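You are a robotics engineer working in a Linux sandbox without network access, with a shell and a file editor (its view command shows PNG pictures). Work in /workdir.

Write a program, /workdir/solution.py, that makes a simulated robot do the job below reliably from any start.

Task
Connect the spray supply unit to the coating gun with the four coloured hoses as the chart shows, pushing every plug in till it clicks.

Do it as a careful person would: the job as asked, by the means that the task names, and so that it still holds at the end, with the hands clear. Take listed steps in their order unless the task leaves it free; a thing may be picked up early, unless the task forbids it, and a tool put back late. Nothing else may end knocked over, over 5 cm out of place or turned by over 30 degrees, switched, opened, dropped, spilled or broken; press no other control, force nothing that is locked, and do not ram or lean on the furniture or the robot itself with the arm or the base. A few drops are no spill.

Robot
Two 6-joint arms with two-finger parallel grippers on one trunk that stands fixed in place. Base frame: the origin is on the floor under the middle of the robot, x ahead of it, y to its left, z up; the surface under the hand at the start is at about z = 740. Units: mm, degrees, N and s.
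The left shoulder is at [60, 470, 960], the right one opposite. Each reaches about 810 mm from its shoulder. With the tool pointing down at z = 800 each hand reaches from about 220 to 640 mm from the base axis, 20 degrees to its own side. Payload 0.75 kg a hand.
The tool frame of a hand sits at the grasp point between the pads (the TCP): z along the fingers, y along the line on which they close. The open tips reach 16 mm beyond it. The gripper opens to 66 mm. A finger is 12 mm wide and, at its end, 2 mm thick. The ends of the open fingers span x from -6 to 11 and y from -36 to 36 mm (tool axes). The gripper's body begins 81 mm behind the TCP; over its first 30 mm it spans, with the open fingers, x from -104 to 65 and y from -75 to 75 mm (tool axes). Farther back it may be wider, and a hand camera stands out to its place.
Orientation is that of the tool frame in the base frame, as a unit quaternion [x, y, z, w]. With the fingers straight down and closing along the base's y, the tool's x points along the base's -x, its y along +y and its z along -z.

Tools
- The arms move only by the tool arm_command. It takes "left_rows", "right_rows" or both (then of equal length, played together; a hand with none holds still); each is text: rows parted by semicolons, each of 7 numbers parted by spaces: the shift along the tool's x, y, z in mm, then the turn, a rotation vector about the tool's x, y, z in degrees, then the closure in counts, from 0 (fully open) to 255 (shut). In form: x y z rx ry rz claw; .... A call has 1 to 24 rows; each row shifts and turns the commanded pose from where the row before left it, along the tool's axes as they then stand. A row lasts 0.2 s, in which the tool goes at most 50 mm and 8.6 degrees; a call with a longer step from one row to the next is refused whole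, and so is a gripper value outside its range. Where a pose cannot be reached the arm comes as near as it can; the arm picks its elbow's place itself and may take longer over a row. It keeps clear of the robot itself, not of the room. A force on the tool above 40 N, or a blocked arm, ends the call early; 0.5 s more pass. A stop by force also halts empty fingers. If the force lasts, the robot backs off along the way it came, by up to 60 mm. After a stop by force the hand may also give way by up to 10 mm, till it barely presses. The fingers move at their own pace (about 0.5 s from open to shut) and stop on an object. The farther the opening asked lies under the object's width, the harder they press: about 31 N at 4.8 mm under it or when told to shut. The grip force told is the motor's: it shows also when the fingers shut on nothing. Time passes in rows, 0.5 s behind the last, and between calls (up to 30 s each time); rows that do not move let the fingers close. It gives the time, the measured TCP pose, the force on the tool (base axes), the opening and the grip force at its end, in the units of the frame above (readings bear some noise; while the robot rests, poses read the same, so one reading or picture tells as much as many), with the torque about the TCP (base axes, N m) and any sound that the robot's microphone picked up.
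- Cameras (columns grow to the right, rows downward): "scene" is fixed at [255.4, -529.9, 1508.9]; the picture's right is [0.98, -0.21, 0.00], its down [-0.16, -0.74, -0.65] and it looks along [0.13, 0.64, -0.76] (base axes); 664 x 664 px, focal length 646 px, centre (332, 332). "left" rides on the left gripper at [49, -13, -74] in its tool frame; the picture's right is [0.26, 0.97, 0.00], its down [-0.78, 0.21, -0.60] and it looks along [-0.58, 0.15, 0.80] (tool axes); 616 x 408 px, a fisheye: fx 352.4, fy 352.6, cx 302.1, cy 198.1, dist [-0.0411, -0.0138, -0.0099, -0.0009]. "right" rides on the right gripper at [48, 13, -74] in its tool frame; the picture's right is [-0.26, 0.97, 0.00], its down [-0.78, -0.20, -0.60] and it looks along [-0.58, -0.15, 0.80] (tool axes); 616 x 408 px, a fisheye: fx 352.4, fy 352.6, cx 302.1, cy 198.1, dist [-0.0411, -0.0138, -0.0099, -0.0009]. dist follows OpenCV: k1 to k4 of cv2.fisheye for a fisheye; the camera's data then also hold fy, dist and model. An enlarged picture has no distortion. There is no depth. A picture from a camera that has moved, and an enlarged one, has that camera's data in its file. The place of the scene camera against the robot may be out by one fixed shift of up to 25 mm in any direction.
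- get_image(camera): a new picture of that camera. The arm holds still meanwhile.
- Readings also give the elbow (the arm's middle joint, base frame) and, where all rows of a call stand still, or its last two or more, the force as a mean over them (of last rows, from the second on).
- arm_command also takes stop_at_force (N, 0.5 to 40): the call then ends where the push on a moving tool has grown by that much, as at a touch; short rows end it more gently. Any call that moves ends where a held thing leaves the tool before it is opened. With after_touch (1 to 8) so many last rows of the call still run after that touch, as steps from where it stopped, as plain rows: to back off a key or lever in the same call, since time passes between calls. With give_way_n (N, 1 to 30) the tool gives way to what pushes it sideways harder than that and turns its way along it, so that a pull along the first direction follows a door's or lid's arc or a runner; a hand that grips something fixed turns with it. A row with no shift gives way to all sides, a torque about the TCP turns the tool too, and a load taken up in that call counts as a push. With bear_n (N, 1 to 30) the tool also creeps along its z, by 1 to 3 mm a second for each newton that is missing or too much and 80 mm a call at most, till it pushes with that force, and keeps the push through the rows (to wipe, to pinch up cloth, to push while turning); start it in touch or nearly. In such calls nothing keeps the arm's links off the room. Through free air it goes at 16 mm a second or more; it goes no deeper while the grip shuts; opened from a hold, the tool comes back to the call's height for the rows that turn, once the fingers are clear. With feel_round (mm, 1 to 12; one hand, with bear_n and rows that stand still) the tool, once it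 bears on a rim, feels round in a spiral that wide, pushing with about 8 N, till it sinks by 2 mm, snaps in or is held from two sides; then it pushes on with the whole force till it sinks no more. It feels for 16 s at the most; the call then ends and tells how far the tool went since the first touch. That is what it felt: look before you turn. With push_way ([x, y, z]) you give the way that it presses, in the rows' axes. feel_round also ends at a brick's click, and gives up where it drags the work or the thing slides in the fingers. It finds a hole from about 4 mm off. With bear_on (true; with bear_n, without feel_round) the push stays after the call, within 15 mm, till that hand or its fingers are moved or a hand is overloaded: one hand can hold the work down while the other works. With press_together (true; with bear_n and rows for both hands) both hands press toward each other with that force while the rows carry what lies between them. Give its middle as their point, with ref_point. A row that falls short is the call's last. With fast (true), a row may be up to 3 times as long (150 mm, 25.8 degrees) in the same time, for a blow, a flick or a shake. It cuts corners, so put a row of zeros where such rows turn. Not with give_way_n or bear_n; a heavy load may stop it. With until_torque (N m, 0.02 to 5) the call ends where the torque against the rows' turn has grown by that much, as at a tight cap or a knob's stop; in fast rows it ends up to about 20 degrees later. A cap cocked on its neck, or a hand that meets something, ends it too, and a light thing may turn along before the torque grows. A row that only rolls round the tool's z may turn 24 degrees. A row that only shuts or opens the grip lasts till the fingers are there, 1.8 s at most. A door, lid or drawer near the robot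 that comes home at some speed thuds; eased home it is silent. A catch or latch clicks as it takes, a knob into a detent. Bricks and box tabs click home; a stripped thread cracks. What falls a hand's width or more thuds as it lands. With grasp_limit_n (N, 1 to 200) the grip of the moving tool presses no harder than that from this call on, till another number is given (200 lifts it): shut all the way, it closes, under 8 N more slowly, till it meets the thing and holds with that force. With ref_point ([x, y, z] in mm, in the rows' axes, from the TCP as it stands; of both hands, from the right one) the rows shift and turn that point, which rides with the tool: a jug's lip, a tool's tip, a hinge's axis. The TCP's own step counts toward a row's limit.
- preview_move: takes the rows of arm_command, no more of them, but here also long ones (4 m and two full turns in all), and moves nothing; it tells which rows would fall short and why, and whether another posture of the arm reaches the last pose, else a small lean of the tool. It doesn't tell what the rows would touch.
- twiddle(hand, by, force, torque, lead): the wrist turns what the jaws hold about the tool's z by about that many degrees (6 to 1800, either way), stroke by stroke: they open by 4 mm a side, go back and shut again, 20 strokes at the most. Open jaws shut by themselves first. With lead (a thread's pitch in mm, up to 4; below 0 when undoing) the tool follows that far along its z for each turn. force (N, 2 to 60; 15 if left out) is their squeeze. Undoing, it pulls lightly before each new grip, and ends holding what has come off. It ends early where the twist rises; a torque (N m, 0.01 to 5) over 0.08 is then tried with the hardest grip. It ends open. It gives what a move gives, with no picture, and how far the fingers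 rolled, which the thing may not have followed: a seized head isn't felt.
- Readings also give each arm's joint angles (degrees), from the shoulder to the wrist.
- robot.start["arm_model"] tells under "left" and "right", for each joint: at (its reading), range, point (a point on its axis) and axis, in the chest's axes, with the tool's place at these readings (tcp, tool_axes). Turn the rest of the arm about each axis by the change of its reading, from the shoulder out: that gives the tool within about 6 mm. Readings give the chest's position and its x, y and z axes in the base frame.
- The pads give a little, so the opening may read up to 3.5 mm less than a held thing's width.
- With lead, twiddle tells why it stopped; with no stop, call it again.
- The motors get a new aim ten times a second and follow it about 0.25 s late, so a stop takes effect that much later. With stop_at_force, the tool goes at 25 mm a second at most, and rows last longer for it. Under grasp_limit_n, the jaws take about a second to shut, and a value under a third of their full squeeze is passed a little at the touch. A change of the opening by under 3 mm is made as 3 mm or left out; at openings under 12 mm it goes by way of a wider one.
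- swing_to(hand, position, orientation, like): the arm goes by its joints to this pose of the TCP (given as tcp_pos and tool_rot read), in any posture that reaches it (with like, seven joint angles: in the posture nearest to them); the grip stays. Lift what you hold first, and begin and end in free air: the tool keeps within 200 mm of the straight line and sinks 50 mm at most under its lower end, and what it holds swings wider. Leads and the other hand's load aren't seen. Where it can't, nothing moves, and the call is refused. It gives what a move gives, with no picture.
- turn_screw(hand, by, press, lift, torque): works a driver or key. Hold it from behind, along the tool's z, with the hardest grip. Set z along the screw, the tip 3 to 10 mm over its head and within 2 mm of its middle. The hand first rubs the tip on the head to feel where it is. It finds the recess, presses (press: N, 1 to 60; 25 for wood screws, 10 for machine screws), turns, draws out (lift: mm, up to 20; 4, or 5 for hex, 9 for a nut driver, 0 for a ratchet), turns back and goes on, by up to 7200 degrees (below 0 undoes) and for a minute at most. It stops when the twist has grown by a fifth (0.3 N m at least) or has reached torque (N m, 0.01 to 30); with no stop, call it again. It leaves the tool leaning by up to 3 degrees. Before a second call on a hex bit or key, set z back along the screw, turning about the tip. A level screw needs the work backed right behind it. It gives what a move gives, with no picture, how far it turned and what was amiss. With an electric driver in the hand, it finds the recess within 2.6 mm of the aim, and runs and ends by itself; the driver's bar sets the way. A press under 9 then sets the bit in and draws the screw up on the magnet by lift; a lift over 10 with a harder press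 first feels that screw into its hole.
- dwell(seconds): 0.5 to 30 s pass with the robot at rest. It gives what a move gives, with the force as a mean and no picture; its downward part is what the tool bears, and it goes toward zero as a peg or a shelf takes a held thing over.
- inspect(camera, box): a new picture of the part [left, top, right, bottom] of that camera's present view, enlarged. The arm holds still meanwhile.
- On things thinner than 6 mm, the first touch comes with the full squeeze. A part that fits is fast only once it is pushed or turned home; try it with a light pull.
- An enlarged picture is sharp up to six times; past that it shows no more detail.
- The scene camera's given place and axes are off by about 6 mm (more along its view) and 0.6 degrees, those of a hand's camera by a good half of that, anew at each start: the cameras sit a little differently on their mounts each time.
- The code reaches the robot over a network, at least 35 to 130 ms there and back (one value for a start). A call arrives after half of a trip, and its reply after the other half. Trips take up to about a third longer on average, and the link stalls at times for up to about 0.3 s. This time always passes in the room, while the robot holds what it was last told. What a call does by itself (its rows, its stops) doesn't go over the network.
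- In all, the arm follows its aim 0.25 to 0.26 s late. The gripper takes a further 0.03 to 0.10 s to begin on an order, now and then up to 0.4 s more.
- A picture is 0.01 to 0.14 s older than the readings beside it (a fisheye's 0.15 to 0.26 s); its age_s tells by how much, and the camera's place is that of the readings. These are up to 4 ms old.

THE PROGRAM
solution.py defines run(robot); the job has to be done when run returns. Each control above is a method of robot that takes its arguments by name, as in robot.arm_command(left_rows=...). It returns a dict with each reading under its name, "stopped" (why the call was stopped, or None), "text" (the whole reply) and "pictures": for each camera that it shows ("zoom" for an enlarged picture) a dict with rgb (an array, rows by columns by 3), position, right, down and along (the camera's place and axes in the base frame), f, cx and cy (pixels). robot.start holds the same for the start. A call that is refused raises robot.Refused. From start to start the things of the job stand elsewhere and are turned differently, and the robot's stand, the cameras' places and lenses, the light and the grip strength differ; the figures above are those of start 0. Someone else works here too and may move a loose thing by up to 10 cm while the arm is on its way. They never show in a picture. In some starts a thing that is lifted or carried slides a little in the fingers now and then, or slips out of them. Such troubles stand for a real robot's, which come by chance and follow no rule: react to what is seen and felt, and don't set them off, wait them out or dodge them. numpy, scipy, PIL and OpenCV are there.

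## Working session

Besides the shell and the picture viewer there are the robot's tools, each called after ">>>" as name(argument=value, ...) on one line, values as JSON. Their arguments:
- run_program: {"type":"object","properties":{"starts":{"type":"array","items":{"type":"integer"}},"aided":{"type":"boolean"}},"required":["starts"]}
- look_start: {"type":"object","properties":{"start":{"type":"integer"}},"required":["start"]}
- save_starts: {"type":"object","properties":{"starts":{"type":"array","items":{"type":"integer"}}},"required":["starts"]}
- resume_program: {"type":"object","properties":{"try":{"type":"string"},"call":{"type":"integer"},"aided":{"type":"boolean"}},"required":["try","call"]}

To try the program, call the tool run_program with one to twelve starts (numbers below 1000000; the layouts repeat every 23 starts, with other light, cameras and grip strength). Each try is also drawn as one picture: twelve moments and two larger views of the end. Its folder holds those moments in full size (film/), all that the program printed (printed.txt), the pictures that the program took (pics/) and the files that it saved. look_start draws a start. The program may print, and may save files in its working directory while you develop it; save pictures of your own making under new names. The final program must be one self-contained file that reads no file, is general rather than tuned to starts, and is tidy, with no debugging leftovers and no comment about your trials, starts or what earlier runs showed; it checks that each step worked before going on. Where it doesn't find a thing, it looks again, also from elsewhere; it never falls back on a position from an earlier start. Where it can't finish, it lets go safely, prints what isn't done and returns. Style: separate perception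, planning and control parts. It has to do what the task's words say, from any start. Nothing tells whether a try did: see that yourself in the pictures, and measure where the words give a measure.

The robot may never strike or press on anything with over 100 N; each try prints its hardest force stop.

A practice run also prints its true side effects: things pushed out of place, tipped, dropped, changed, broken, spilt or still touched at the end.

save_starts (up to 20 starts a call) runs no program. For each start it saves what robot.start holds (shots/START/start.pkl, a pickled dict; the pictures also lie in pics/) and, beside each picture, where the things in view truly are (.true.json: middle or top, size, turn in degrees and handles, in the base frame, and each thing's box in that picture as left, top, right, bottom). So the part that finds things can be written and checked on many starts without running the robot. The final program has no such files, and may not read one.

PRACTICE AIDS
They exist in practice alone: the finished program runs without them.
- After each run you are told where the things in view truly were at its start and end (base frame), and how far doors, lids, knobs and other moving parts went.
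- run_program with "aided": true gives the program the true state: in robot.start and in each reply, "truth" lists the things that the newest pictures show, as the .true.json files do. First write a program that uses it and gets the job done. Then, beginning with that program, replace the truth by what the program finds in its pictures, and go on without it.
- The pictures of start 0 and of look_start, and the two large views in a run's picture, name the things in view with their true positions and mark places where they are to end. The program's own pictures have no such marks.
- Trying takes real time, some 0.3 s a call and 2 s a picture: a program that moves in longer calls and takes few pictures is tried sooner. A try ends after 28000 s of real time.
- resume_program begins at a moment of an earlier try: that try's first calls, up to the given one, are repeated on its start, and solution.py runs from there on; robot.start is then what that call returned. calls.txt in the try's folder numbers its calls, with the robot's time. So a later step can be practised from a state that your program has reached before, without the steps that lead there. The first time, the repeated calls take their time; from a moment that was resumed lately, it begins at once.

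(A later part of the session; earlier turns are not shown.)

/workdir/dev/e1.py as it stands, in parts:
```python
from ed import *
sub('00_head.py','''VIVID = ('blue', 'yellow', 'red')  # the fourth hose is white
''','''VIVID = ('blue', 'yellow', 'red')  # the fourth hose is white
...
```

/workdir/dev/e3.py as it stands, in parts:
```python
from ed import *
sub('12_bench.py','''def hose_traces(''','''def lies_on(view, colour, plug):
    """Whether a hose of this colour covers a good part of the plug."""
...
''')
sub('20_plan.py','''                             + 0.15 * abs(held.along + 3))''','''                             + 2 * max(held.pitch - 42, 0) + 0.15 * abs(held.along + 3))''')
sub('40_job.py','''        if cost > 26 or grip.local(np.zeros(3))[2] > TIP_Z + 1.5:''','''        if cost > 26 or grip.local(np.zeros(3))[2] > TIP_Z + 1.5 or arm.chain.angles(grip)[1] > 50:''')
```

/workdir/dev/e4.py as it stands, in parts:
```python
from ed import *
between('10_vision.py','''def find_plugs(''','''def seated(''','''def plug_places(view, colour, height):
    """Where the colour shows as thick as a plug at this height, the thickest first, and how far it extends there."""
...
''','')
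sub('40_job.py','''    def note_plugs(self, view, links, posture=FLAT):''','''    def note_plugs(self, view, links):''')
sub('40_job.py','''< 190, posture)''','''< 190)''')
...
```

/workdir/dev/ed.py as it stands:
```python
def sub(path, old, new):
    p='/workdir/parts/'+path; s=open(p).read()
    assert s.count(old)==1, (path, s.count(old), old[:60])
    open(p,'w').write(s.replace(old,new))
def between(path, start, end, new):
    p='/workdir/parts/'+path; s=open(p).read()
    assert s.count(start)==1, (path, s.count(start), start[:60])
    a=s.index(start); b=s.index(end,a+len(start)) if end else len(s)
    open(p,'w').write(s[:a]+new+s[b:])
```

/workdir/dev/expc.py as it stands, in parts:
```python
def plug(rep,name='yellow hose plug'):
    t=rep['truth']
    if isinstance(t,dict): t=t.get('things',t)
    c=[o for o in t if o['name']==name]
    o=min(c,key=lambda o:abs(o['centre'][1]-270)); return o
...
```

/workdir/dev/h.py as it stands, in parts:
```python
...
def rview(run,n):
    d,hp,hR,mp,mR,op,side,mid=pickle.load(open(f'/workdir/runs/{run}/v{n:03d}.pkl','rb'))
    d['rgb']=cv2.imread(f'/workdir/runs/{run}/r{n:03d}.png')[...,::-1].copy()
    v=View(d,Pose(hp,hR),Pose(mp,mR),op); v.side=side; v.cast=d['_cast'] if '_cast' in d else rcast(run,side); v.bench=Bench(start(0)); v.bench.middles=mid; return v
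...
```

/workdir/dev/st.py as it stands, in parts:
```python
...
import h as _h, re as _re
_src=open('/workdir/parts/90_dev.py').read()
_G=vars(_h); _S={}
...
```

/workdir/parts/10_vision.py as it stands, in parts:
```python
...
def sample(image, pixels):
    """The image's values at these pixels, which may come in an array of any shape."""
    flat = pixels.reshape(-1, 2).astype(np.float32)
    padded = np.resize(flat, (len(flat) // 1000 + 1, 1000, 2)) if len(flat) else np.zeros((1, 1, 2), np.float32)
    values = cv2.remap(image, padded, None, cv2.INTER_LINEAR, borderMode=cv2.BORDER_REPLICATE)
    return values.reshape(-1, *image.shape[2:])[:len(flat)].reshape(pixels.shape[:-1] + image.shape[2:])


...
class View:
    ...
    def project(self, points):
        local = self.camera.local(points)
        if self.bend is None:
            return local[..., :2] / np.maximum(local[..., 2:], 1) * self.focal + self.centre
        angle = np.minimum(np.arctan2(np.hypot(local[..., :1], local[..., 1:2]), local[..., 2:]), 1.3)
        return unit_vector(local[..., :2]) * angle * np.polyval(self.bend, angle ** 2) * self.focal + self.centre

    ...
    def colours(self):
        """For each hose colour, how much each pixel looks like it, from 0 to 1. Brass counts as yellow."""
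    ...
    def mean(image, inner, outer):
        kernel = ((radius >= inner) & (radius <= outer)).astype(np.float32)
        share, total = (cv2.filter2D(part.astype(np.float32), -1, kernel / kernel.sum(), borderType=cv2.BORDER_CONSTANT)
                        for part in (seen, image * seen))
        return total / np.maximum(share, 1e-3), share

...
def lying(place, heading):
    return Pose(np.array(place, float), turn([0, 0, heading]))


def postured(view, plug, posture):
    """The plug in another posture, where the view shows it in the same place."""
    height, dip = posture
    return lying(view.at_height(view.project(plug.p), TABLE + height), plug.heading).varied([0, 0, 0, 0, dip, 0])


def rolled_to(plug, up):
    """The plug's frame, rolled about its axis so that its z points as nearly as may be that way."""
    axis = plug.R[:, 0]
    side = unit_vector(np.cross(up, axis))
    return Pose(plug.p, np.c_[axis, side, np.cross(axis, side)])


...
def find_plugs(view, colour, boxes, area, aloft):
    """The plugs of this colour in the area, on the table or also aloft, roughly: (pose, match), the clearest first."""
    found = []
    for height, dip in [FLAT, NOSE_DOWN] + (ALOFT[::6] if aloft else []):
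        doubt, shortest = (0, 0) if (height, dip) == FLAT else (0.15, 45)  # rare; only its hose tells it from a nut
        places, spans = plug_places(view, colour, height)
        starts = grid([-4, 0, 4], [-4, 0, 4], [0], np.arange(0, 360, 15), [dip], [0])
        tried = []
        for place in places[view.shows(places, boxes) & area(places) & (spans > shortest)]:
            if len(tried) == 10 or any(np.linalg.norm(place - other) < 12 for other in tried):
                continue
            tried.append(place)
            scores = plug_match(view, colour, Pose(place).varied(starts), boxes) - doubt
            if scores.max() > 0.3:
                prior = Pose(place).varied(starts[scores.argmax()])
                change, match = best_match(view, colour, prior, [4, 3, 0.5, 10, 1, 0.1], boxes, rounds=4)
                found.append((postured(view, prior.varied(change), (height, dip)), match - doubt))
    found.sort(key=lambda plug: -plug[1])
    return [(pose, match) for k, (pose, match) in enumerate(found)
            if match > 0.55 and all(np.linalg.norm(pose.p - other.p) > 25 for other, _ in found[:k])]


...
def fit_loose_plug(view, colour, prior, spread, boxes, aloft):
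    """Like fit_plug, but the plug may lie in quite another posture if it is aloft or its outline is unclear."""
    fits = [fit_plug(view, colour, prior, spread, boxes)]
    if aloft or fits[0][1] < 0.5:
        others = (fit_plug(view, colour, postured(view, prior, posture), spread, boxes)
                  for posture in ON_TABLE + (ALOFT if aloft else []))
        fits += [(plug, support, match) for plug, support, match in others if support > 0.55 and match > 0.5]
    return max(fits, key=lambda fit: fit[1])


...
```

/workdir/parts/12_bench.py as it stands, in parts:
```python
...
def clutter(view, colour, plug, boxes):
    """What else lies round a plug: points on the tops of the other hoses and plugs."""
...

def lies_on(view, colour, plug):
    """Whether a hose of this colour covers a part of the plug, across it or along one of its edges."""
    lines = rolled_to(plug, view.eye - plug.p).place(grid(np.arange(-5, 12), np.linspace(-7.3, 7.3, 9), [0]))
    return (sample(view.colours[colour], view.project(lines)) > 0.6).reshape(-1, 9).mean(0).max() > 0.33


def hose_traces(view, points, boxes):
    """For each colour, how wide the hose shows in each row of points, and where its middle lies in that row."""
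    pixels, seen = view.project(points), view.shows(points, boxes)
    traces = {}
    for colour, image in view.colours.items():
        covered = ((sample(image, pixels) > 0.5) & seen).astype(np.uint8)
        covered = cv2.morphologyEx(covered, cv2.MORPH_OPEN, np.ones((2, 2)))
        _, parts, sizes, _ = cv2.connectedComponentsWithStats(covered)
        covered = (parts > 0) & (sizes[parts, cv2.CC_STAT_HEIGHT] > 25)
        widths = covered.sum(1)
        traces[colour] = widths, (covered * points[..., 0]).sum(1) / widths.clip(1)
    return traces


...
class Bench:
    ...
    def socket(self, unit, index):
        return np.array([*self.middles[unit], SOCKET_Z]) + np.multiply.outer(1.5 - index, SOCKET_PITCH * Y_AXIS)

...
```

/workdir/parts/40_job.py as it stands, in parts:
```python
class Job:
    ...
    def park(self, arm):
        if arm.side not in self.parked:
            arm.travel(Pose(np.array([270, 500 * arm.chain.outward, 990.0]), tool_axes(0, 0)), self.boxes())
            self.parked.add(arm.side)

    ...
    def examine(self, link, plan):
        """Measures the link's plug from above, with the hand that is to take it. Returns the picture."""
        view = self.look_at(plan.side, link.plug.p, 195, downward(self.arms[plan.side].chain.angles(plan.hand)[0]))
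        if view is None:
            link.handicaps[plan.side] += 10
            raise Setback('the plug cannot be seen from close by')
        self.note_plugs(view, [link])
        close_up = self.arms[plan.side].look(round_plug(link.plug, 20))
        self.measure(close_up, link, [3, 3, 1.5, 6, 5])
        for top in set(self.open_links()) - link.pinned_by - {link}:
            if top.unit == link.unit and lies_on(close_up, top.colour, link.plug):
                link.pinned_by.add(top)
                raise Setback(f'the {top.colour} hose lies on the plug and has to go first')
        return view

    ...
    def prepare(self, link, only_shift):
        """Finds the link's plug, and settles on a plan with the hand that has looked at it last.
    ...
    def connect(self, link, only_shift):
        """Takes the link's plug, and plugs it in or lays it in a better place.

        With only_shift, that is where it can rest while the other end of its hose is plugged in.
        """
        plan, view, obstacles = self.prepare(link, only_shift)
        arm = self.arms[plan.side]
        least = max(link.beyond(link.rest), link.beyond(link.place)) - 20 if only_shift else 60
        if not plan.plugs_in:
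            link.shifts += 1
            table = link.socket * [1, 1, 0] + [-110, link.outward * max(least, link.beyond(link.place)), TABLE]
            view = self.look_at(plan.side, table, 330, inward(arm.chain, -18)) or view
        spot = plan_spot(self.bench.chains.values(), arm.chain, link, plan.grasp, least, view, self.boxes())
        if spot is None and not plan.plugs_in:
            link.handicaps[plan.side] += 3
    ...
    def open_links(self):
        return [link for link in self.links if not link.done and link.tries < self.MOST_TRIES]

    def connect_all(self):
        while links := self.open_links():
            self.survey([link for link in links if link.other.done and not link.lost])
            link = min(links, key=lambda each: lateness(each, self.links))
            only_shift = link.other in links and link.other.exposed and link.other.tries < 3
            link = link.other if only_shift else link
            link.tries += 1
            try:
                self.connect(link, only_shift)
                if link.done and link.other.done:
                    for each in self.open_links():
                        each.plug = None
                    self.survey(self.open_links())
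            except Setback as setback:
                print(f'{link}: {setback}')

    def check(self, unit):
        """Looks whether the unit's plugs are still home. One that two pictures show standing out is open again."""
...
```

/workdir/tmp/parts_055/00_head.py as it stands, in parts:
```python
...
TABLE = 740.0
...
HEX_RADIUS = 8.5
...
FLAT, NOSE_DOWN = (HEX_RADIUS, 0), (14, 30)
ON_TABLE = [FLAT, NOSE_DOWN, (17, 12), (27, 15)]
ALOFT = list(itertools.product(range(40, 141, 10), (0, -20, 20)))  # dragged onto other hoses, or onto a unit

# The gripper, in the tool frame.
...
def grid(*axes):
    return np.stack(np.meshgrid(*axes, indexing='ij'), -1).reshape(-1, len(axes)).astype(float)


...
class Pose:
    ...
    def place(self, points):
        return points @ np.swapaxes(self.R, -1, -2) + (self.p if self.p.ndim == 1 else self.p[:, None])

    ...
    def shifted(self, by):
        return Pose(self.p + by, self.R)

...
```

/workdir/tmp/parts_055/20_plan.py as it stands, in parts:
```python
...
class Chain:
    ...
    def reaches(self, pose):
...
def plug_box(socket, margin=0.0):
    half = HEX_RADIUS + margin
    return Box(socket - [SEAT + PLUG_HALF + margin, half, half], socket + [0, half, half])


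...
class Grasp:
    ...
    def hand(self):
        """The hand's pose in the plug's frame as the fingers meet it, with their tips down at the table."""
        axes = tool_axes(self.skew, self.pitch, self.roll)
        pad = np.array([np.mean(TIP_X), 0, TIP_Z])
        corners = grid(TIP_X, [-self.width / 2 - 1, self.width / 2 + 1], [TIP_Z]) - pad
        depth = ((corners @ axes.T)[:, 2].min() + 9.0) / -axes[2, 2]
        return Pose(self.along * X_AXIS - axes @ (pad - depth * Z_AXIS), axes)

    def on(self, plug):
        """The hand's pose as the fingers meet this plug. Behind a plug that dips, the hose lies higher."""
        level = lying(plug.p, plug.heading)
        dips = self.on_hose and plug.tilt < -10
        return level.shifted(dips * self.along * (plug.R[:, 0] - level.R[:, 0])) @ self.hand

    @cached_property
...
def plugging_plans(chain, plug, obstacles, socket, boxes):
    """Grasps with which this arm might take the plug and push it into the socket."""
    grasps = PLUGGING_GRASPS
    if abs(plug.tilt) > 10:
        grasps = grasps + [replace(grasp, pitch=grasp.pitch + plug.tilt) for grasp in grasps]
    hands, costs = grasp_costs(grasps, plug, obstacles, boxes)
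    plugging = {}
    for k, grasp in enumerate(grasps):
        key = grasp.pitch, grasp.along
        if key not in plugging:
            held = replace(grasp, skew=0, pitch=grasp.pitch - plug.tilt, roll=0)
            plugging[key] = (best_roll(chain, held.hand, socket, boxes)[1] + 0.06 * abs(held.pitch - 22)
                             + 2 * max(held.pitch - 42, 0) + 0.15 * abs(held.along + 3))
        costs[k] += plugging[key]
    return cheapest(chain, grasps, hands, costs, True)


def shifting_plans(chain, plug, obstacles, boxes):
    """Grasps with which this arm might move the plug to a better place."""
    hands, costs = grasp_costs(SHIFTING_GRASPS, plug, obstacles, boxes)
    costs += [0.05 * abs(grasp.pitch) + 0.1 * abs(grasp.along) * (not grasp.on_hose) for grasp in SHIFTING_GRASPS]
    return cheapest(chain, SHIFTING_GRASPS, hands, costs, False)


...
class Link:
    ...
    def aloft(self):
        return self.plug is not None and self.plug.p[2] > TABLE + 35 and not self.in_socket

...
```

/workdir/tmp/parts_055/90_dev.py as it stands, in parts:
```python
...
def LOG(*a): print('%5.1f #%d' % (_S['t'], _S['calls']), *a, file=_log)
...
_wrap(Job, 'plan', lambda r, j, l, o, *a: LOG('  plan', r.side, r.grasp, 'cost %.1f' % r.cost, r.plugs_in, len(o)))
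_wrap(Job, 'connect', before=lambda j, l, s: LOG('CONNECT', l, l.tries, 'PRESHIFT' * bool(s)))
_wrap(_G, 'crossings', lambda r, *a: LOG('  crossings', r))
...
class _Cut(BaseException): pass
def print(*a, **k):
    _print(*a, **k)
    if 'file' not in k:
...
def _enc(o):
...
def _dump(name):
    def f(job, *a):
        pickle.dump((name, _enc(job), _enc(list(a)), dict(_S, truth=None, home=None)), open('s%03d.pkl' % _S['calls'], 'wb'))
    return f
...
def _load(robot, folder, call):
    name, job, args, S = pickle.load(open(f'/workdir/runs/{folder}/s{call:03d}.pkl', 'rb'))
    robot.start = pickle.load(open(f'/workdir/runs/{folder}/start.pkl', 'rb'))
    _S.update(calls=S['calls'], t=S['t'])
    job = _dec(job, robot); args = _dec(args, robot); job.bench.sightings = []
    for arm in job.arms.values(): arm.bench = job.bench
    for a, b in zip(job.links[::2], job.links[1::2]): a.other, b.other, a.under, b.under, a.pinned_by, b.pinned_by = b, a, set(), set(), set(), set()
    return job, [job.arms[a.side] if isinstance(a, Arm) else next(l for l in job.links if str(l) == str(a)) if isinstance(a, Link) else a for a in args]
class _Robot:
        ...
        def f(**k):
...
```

View /workdir/tmp/m.png

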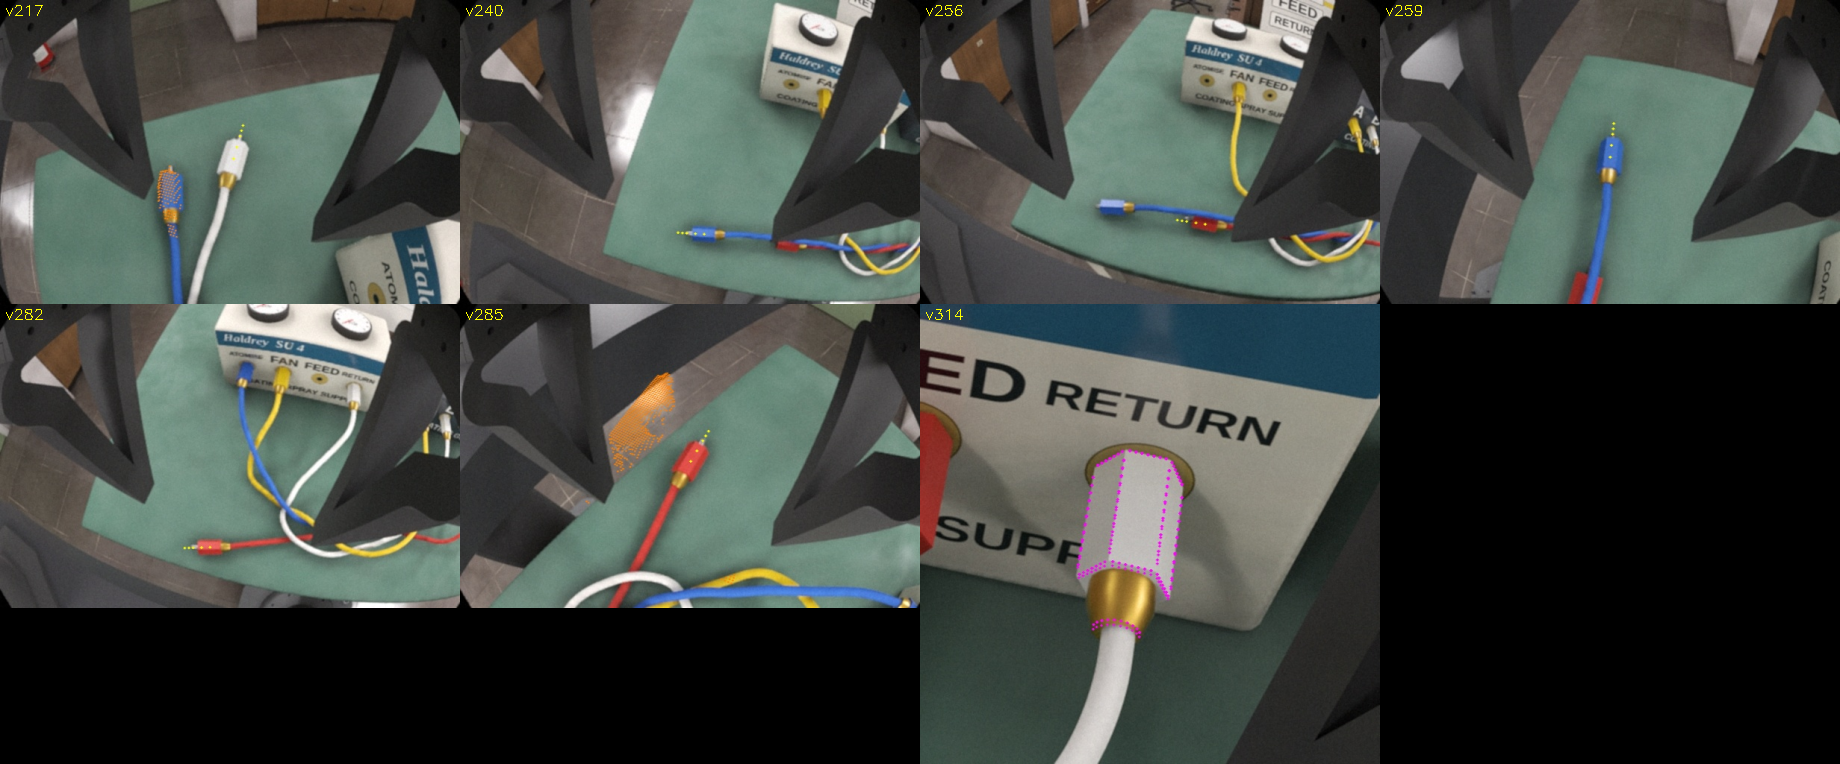

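```bash
cd /workdir/dev; python - <<'E'
from ed import *
sub('00_head.py','''ALOFT = list(itertools.product(range(40, 141, 10), (0, -20, 20)))  # dragged onto other hoses, or onto a unit
''','''ALOFT = list(itertools.product(range(40, 141, 10), range(-60, 41, 20)))  # dragged onto other hoses, or onto a unit
''')
sub('10_vision.py','''    for height, dip in [FLAT, NOSE_DOWN] + (ALOFT[::6] if aloft else []):''','''    for height, dip in [FLAT, NOSE_DOWN] + [(height, 0) for height in range(40, 141, 20) if aloft]:''')
sub('10_vision.py','''    """Like fit_plug, but the plug may lie in quite another posture if it is aloft or its outline is unclear."""''','''    """Like fit_plug, but the plug may lie in quite another posture if its outline is unclear."""''')
sub('10_vision.py','''    if aloft or fits[0][1] < 0.5:''','''    if fits[0][1] < (0.7 if aloft else 0.5):''')
sub('20_plan.py','''        """The hand's pose as the fingers meet this plug. Behind a plug that dips, the hose lies higher."""
        level = lying(plug.p, plug.heading)
        dips = self.on_hose and plug.tilt < -10
        return level.shifted(dips * self.along * (plug.R[:, 0] - level.R[:, 0])) @ self.hand
''','''        """The hand's pose as the fingers meet this plug. The hose of a plug that dips or is aloft follows its axis."""
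        level = lying(plug.p, plug.heading)
        follows = self.on_hose and (plug.tilt < -10 or is_aloft(plug))
        return level.shifted(follows * self.along * (plug.R[:, 0] - level.R[:, 0])) @ self.hand
''')
sub('20_plan.py','''        return self.plug is not None and self.plug.p[2] > TABLE + 35 and not self.in_socket''','''        return self.plug is not None and is_aloft(self.plug) and not self.in_socket''')
sub('10_vision.py','''def postured(view''','''def is_aloft(plug):
    return plug.p[2] > TABLE + 35


def postured(view''')
sub('20_plan.py','''        grasps = grasps + [replace(grasp, pitch=grasp.pitch + plug.tilt) for grasp in grasps]''','''        grasps = grasps + [replace(grasp, pitch=min(grasp.pitch + plug.tilt, 55)) for grasp in grasps]''')
E
cat > t65.py <<'E'
from h import *
for n,prior in ((352,lying([433.9,180.3,880],20)),(366,lying([434.4,180.7,880],19))):
    v=rview('055_start1169',n); t=time.time()
    p,s,m=fit_loose_plug(v,'blue',prior,[3,3,1.5,6,5],v.bench.boxes(),True)
    print(p.p,p.heading,p.tilt,s,m,time.time()-t)
    w=rview('055_start1169',n-1); ob=clutter(w,'blue',p,w.bench.boxes()); ch=w.bench.chains['left']
    boxes=w.bench.boxes()+[plug_box(w.bench.socket('supply',k)) for k in (1,2)]
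    for q in plugging_plans(ch,p,ob,w.bench.socket('supply',0),boxes)[:2]+shifting_plans(ch,p,ob,boxes)[:3]: print(len(ob),q.grasp,round(q.cost,1),q.hand.p,ch.reaches(q.hand))
E
python t65.py
```

```text
[449.19 184.51 859.56] 21.0792310189948 49.831225462908 0.7448577599254148 0.780635310251174 15.26627230644226
57 Grasp(skew=0, pitch=55, roll=0, along=-7, opening=28) 25.6 [438.86 180.53 867.11] True
57 Grasp(skew=0, pitch=55, roll=0, along=-7, opening=28) 25.6 [438.86 180.53 867.11] True
57 Grasp(skew=0, pitch=0, roll=-15, along=0, opening=26) 1.3 [451.81 188.42 869.64] True
57 Grasp(skew=0, pitch=0, roll=0, along=-7, opening=26) 1.3 [446.25 183.38 866.56] True
57 Grasp(skew=0, pitch=-15, roll=0, along=-7, opening=26) 1.9 [448.08 184.08 866.36] True
[449.09 184.69 859.83] 21.206329211309896 49.894734293515555 0.7360321037343208 0.7793740063745402 14.788064241409302
58 Grasp(skew=0, pitch=55, roll=0, along=-7, opening=28) 25.3 [438.77 180.69 867.38] True
58 Grasp(skew=0, pitch=55, roll=0, along=-7, opening=28) 25.3 [438.77 180.69 867.38] True
58 Grasp(skew=0, pitch=0, roll=0, along=-7, opening=26) 1.2 [446.16 183.55 866.83] True
58 Grasp(skew=0, pitch=0, roll=-15, along=0, opening=26) 1.3 [451.71 188.6  869.9 ] True
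58 Grasp(skew=0, pitch=-15, roll=0, along=-7, opening=26) 1.7 [447.98 184.26 866.62] True
```

```bash
cd /workdir/dev; python - <<'E'
from ed import *
between('12_bench.py','''def lies_on(view, colour, plug):''','''def hose_traces''','''def lies_on(view, colour, plug, margin=-1.2):
    """Whether a hose of this colour covers a part of the plug or of a margin beside it, across it or lengthwise."""
    across = np.linspace(-1, 1, 9) * (HEX_RADIUS + margin)
    lines = rolled_to(plug, view.eye - plug.p).place(grid(np.arange(-5, 12), across, [0]))
    return (sample(view.colours[colour], view.project(lines)) > 0.6).reshape(-1, len(across)).mean(0).max() > 0.33


''')
sub('40_job.py','''        for top in set(self.open_links()) - link.pinned_by - {link}:
            if top.unit == link.unit and lies_on(close_up, top.colour, link.plug):
''','''        for top in self.neighbours(link):
            if top not in link.pinned_by and lies_on(close_up, top.colour, link.plug):
''')
sub('40_job.py','''        With only_shift, that is where it can rest while the other end of its hose is plugged in.
        """
        plan, view, obstacles = self.prepare(link, only_shift)
''','''        With only_shift, that is where it can rest while others are plugged in. If a loose hose leaves the fingers
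        no room beside the plug, that hose is laid aside instead.
        """
        link.tries += 1
        plan, view, obstacles = self.prepare(link, only_shift)
        for beside in self.neighbours(link) if plan.cost > 10 and not only_shift else ():
            if beside.shifts < 2 and lies_on(view, beside.colour, link.plug, margin=4):
                return self.connect(beside, only_shift=True)
''')
sub('40_job.py','''            link.tries += 1
            try:''','''            try:''')
sub('40_job.py','''    def connect_all(self):''','''    def neighbours(self, link):
        return [each for each in self.open_links() if each.unit == link.unit and each is not link]

    def connect_all(self):''')
sub('90_dev.py','''before=lambda j, l, s: LOG('CONNECT', l, l.tries, 'PRESHIFT' * bool(s)))''','''before=lambda j, l, only_shift: LOG('CONNECT', l, l.tries + 1, 'PRESHIFT' * bool(only_shift)))''')
sub('90_dev.py','''    def f(job, *a):
        pickle.dump((name, _enc(job), _enc(list(a)), dict(_S, truth=None, home=None)), open''','''    def f(job, *a, **k):
        rel = [[[job.links.index(t) for t in s] for s in (l.under, l.pinned_by)] for l in job.links]
        pickle.dump((name, _enc(job), _enc([*a, *k.values()]), dict(_S, truth=None, home=None, rel=rel)), open''')
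sub('90_dev.py','''    return job, [job.arms''','''    for l, r in zip(job.links, S.get('rel', [])): l.under, l.pinned_by = ({job.links[k] for k in s} for s in r)
    return job, [job.arms''')
E
cd ..; cat > parts/95_exp.py <<'E'
def experiment(robot):
    job, args = _load(robot, '055_start1169', 343)
    while True:
        job.connect_all()
        for unit in ('supply', 'gun'): job.check(unit)
        if not job.open_links(): break
    for arm in job.arms.values(): job.park(arm)
E
dev/mk.sh
```

```text
2118 solution.py
```

>>> resume_program(try="055_start1169", call=343)

```text
start 1169: the program ran to its end; ended at 678 s after 91 calls; force stops 2, the hardest at 40 N; side effects: none; picture: runs/057_start1169/film.png
truly, at the start (base frame, mm): blue spray hose middle [382.0, 134.0, 748.0]; blue hose plug middle [336.0, 383.0, 748.0], turned 23.0 degrees; blue hose plug middle [371.0, -120.0, 748.0], turned 177.0 degrees; yellow spray hose middle [246.0, 128.0, 744.0]; yellow hose plug middle [236.0, 385.0, 747.0], turned 2.0 degrees; yellow hose plug middle [256.0, -128.0, 747.0], turned -178.0 degrees; red spray hose middle [417.0, -20.0, 745.0]; red hose plug middle [435.0, 229.0, 748.0], turned -19.0 degrees; red hose plug middle [452.0, -272.0, 748.0], turned -170.0 degrees; white spray hose middle [344.0, 105.0, 744.0]; white hose plug middle [398.0, 356.0, 747.0], turned -12.0 degrees; white hose plug middle [297.0, -147.0, 747.0], turned 169.0 degrees
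truly, at the end (base frame, mm): blue spray hose middle [339.0, 91.0, 770.0]; blue hose plug middle [444.0, 264.0, 790.0], turned -93.0 degrees; blue hose plug middle [443.0, -72.0, 790.0], turned -92.0 degrees; yellow spray hose middle [328.0, 91.0, 770.0]; yellow hose plug middle [444.0, 218.0, 790.0], turned -91.0 degrees; yellow hose plug middle [443.0, 18.0, 790.0], turned -87.0 degrees; red spray hose middle [334.0, 39.0, 766.0]; red hose plug middle [444.0, 172.0, 790.0], turned -128.0 degrees; red hose plug middle [444.0, -119.0, 790.0], turned -90.0 degrees; white spray hose middle [315.0, 58.0, 767.0]; white hose plug middle [444.0, 126.0, 790.0], turned -90.0 degrees; white hose plug middle [443.0, -27.0, 790.0], turned -91.0 degrees; basket top plate middle [352.0, -500.0, 752.0], turned -90.0 degrees; brass basket nut middle [462.0, -530.0, 746.0], turned 90.0 degrees; brass basket nut middle [462.0, -475.0, 746.0], turned 90.0 degrees; brass basket nut middle [462.0, -420.0, 746.0], turned 90.0 degrees
real 271 s from 05:32:23, sim 678 s, 434 calls {'arm_command': array([ 52., 150.]), 'get_image': array([ 8. , 14.8]), 'inspect': array([20. , 40.7]), 'preview_move': array([ 5. , 16.3]), 'swing_to': array([6. , 6.5])}
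```

```bash
cd /workdir && ls parts && cat dev/mk.sh && wc -l parts/*.py
```

```text
00_head.py
10_vision.py
11_chart.py
12_bench.py
20_plan.py
30_arm.py
40_job.py
90_dev.py
95_exp.py
#!/bin/bash
cd /workdir
if [ "$1" = final ]; then cat parts/[0-8]*.py > solution.py; else cat parts/[0-9]*.py > solution.py; fi
python3 -m py_compile solution.py && wc -l solution.py
   120 parts/00_head.py
   438 parts/10_vision.py
    72 parts/11_chart.py
   149 parts/12_bench.py
   463 parts/20_plan.py
   202 parts/30_arm.py
   509 parts/40_job.py
   158 parts/90_dev.py
     7 parts/95_exp.py
  2118 total
```

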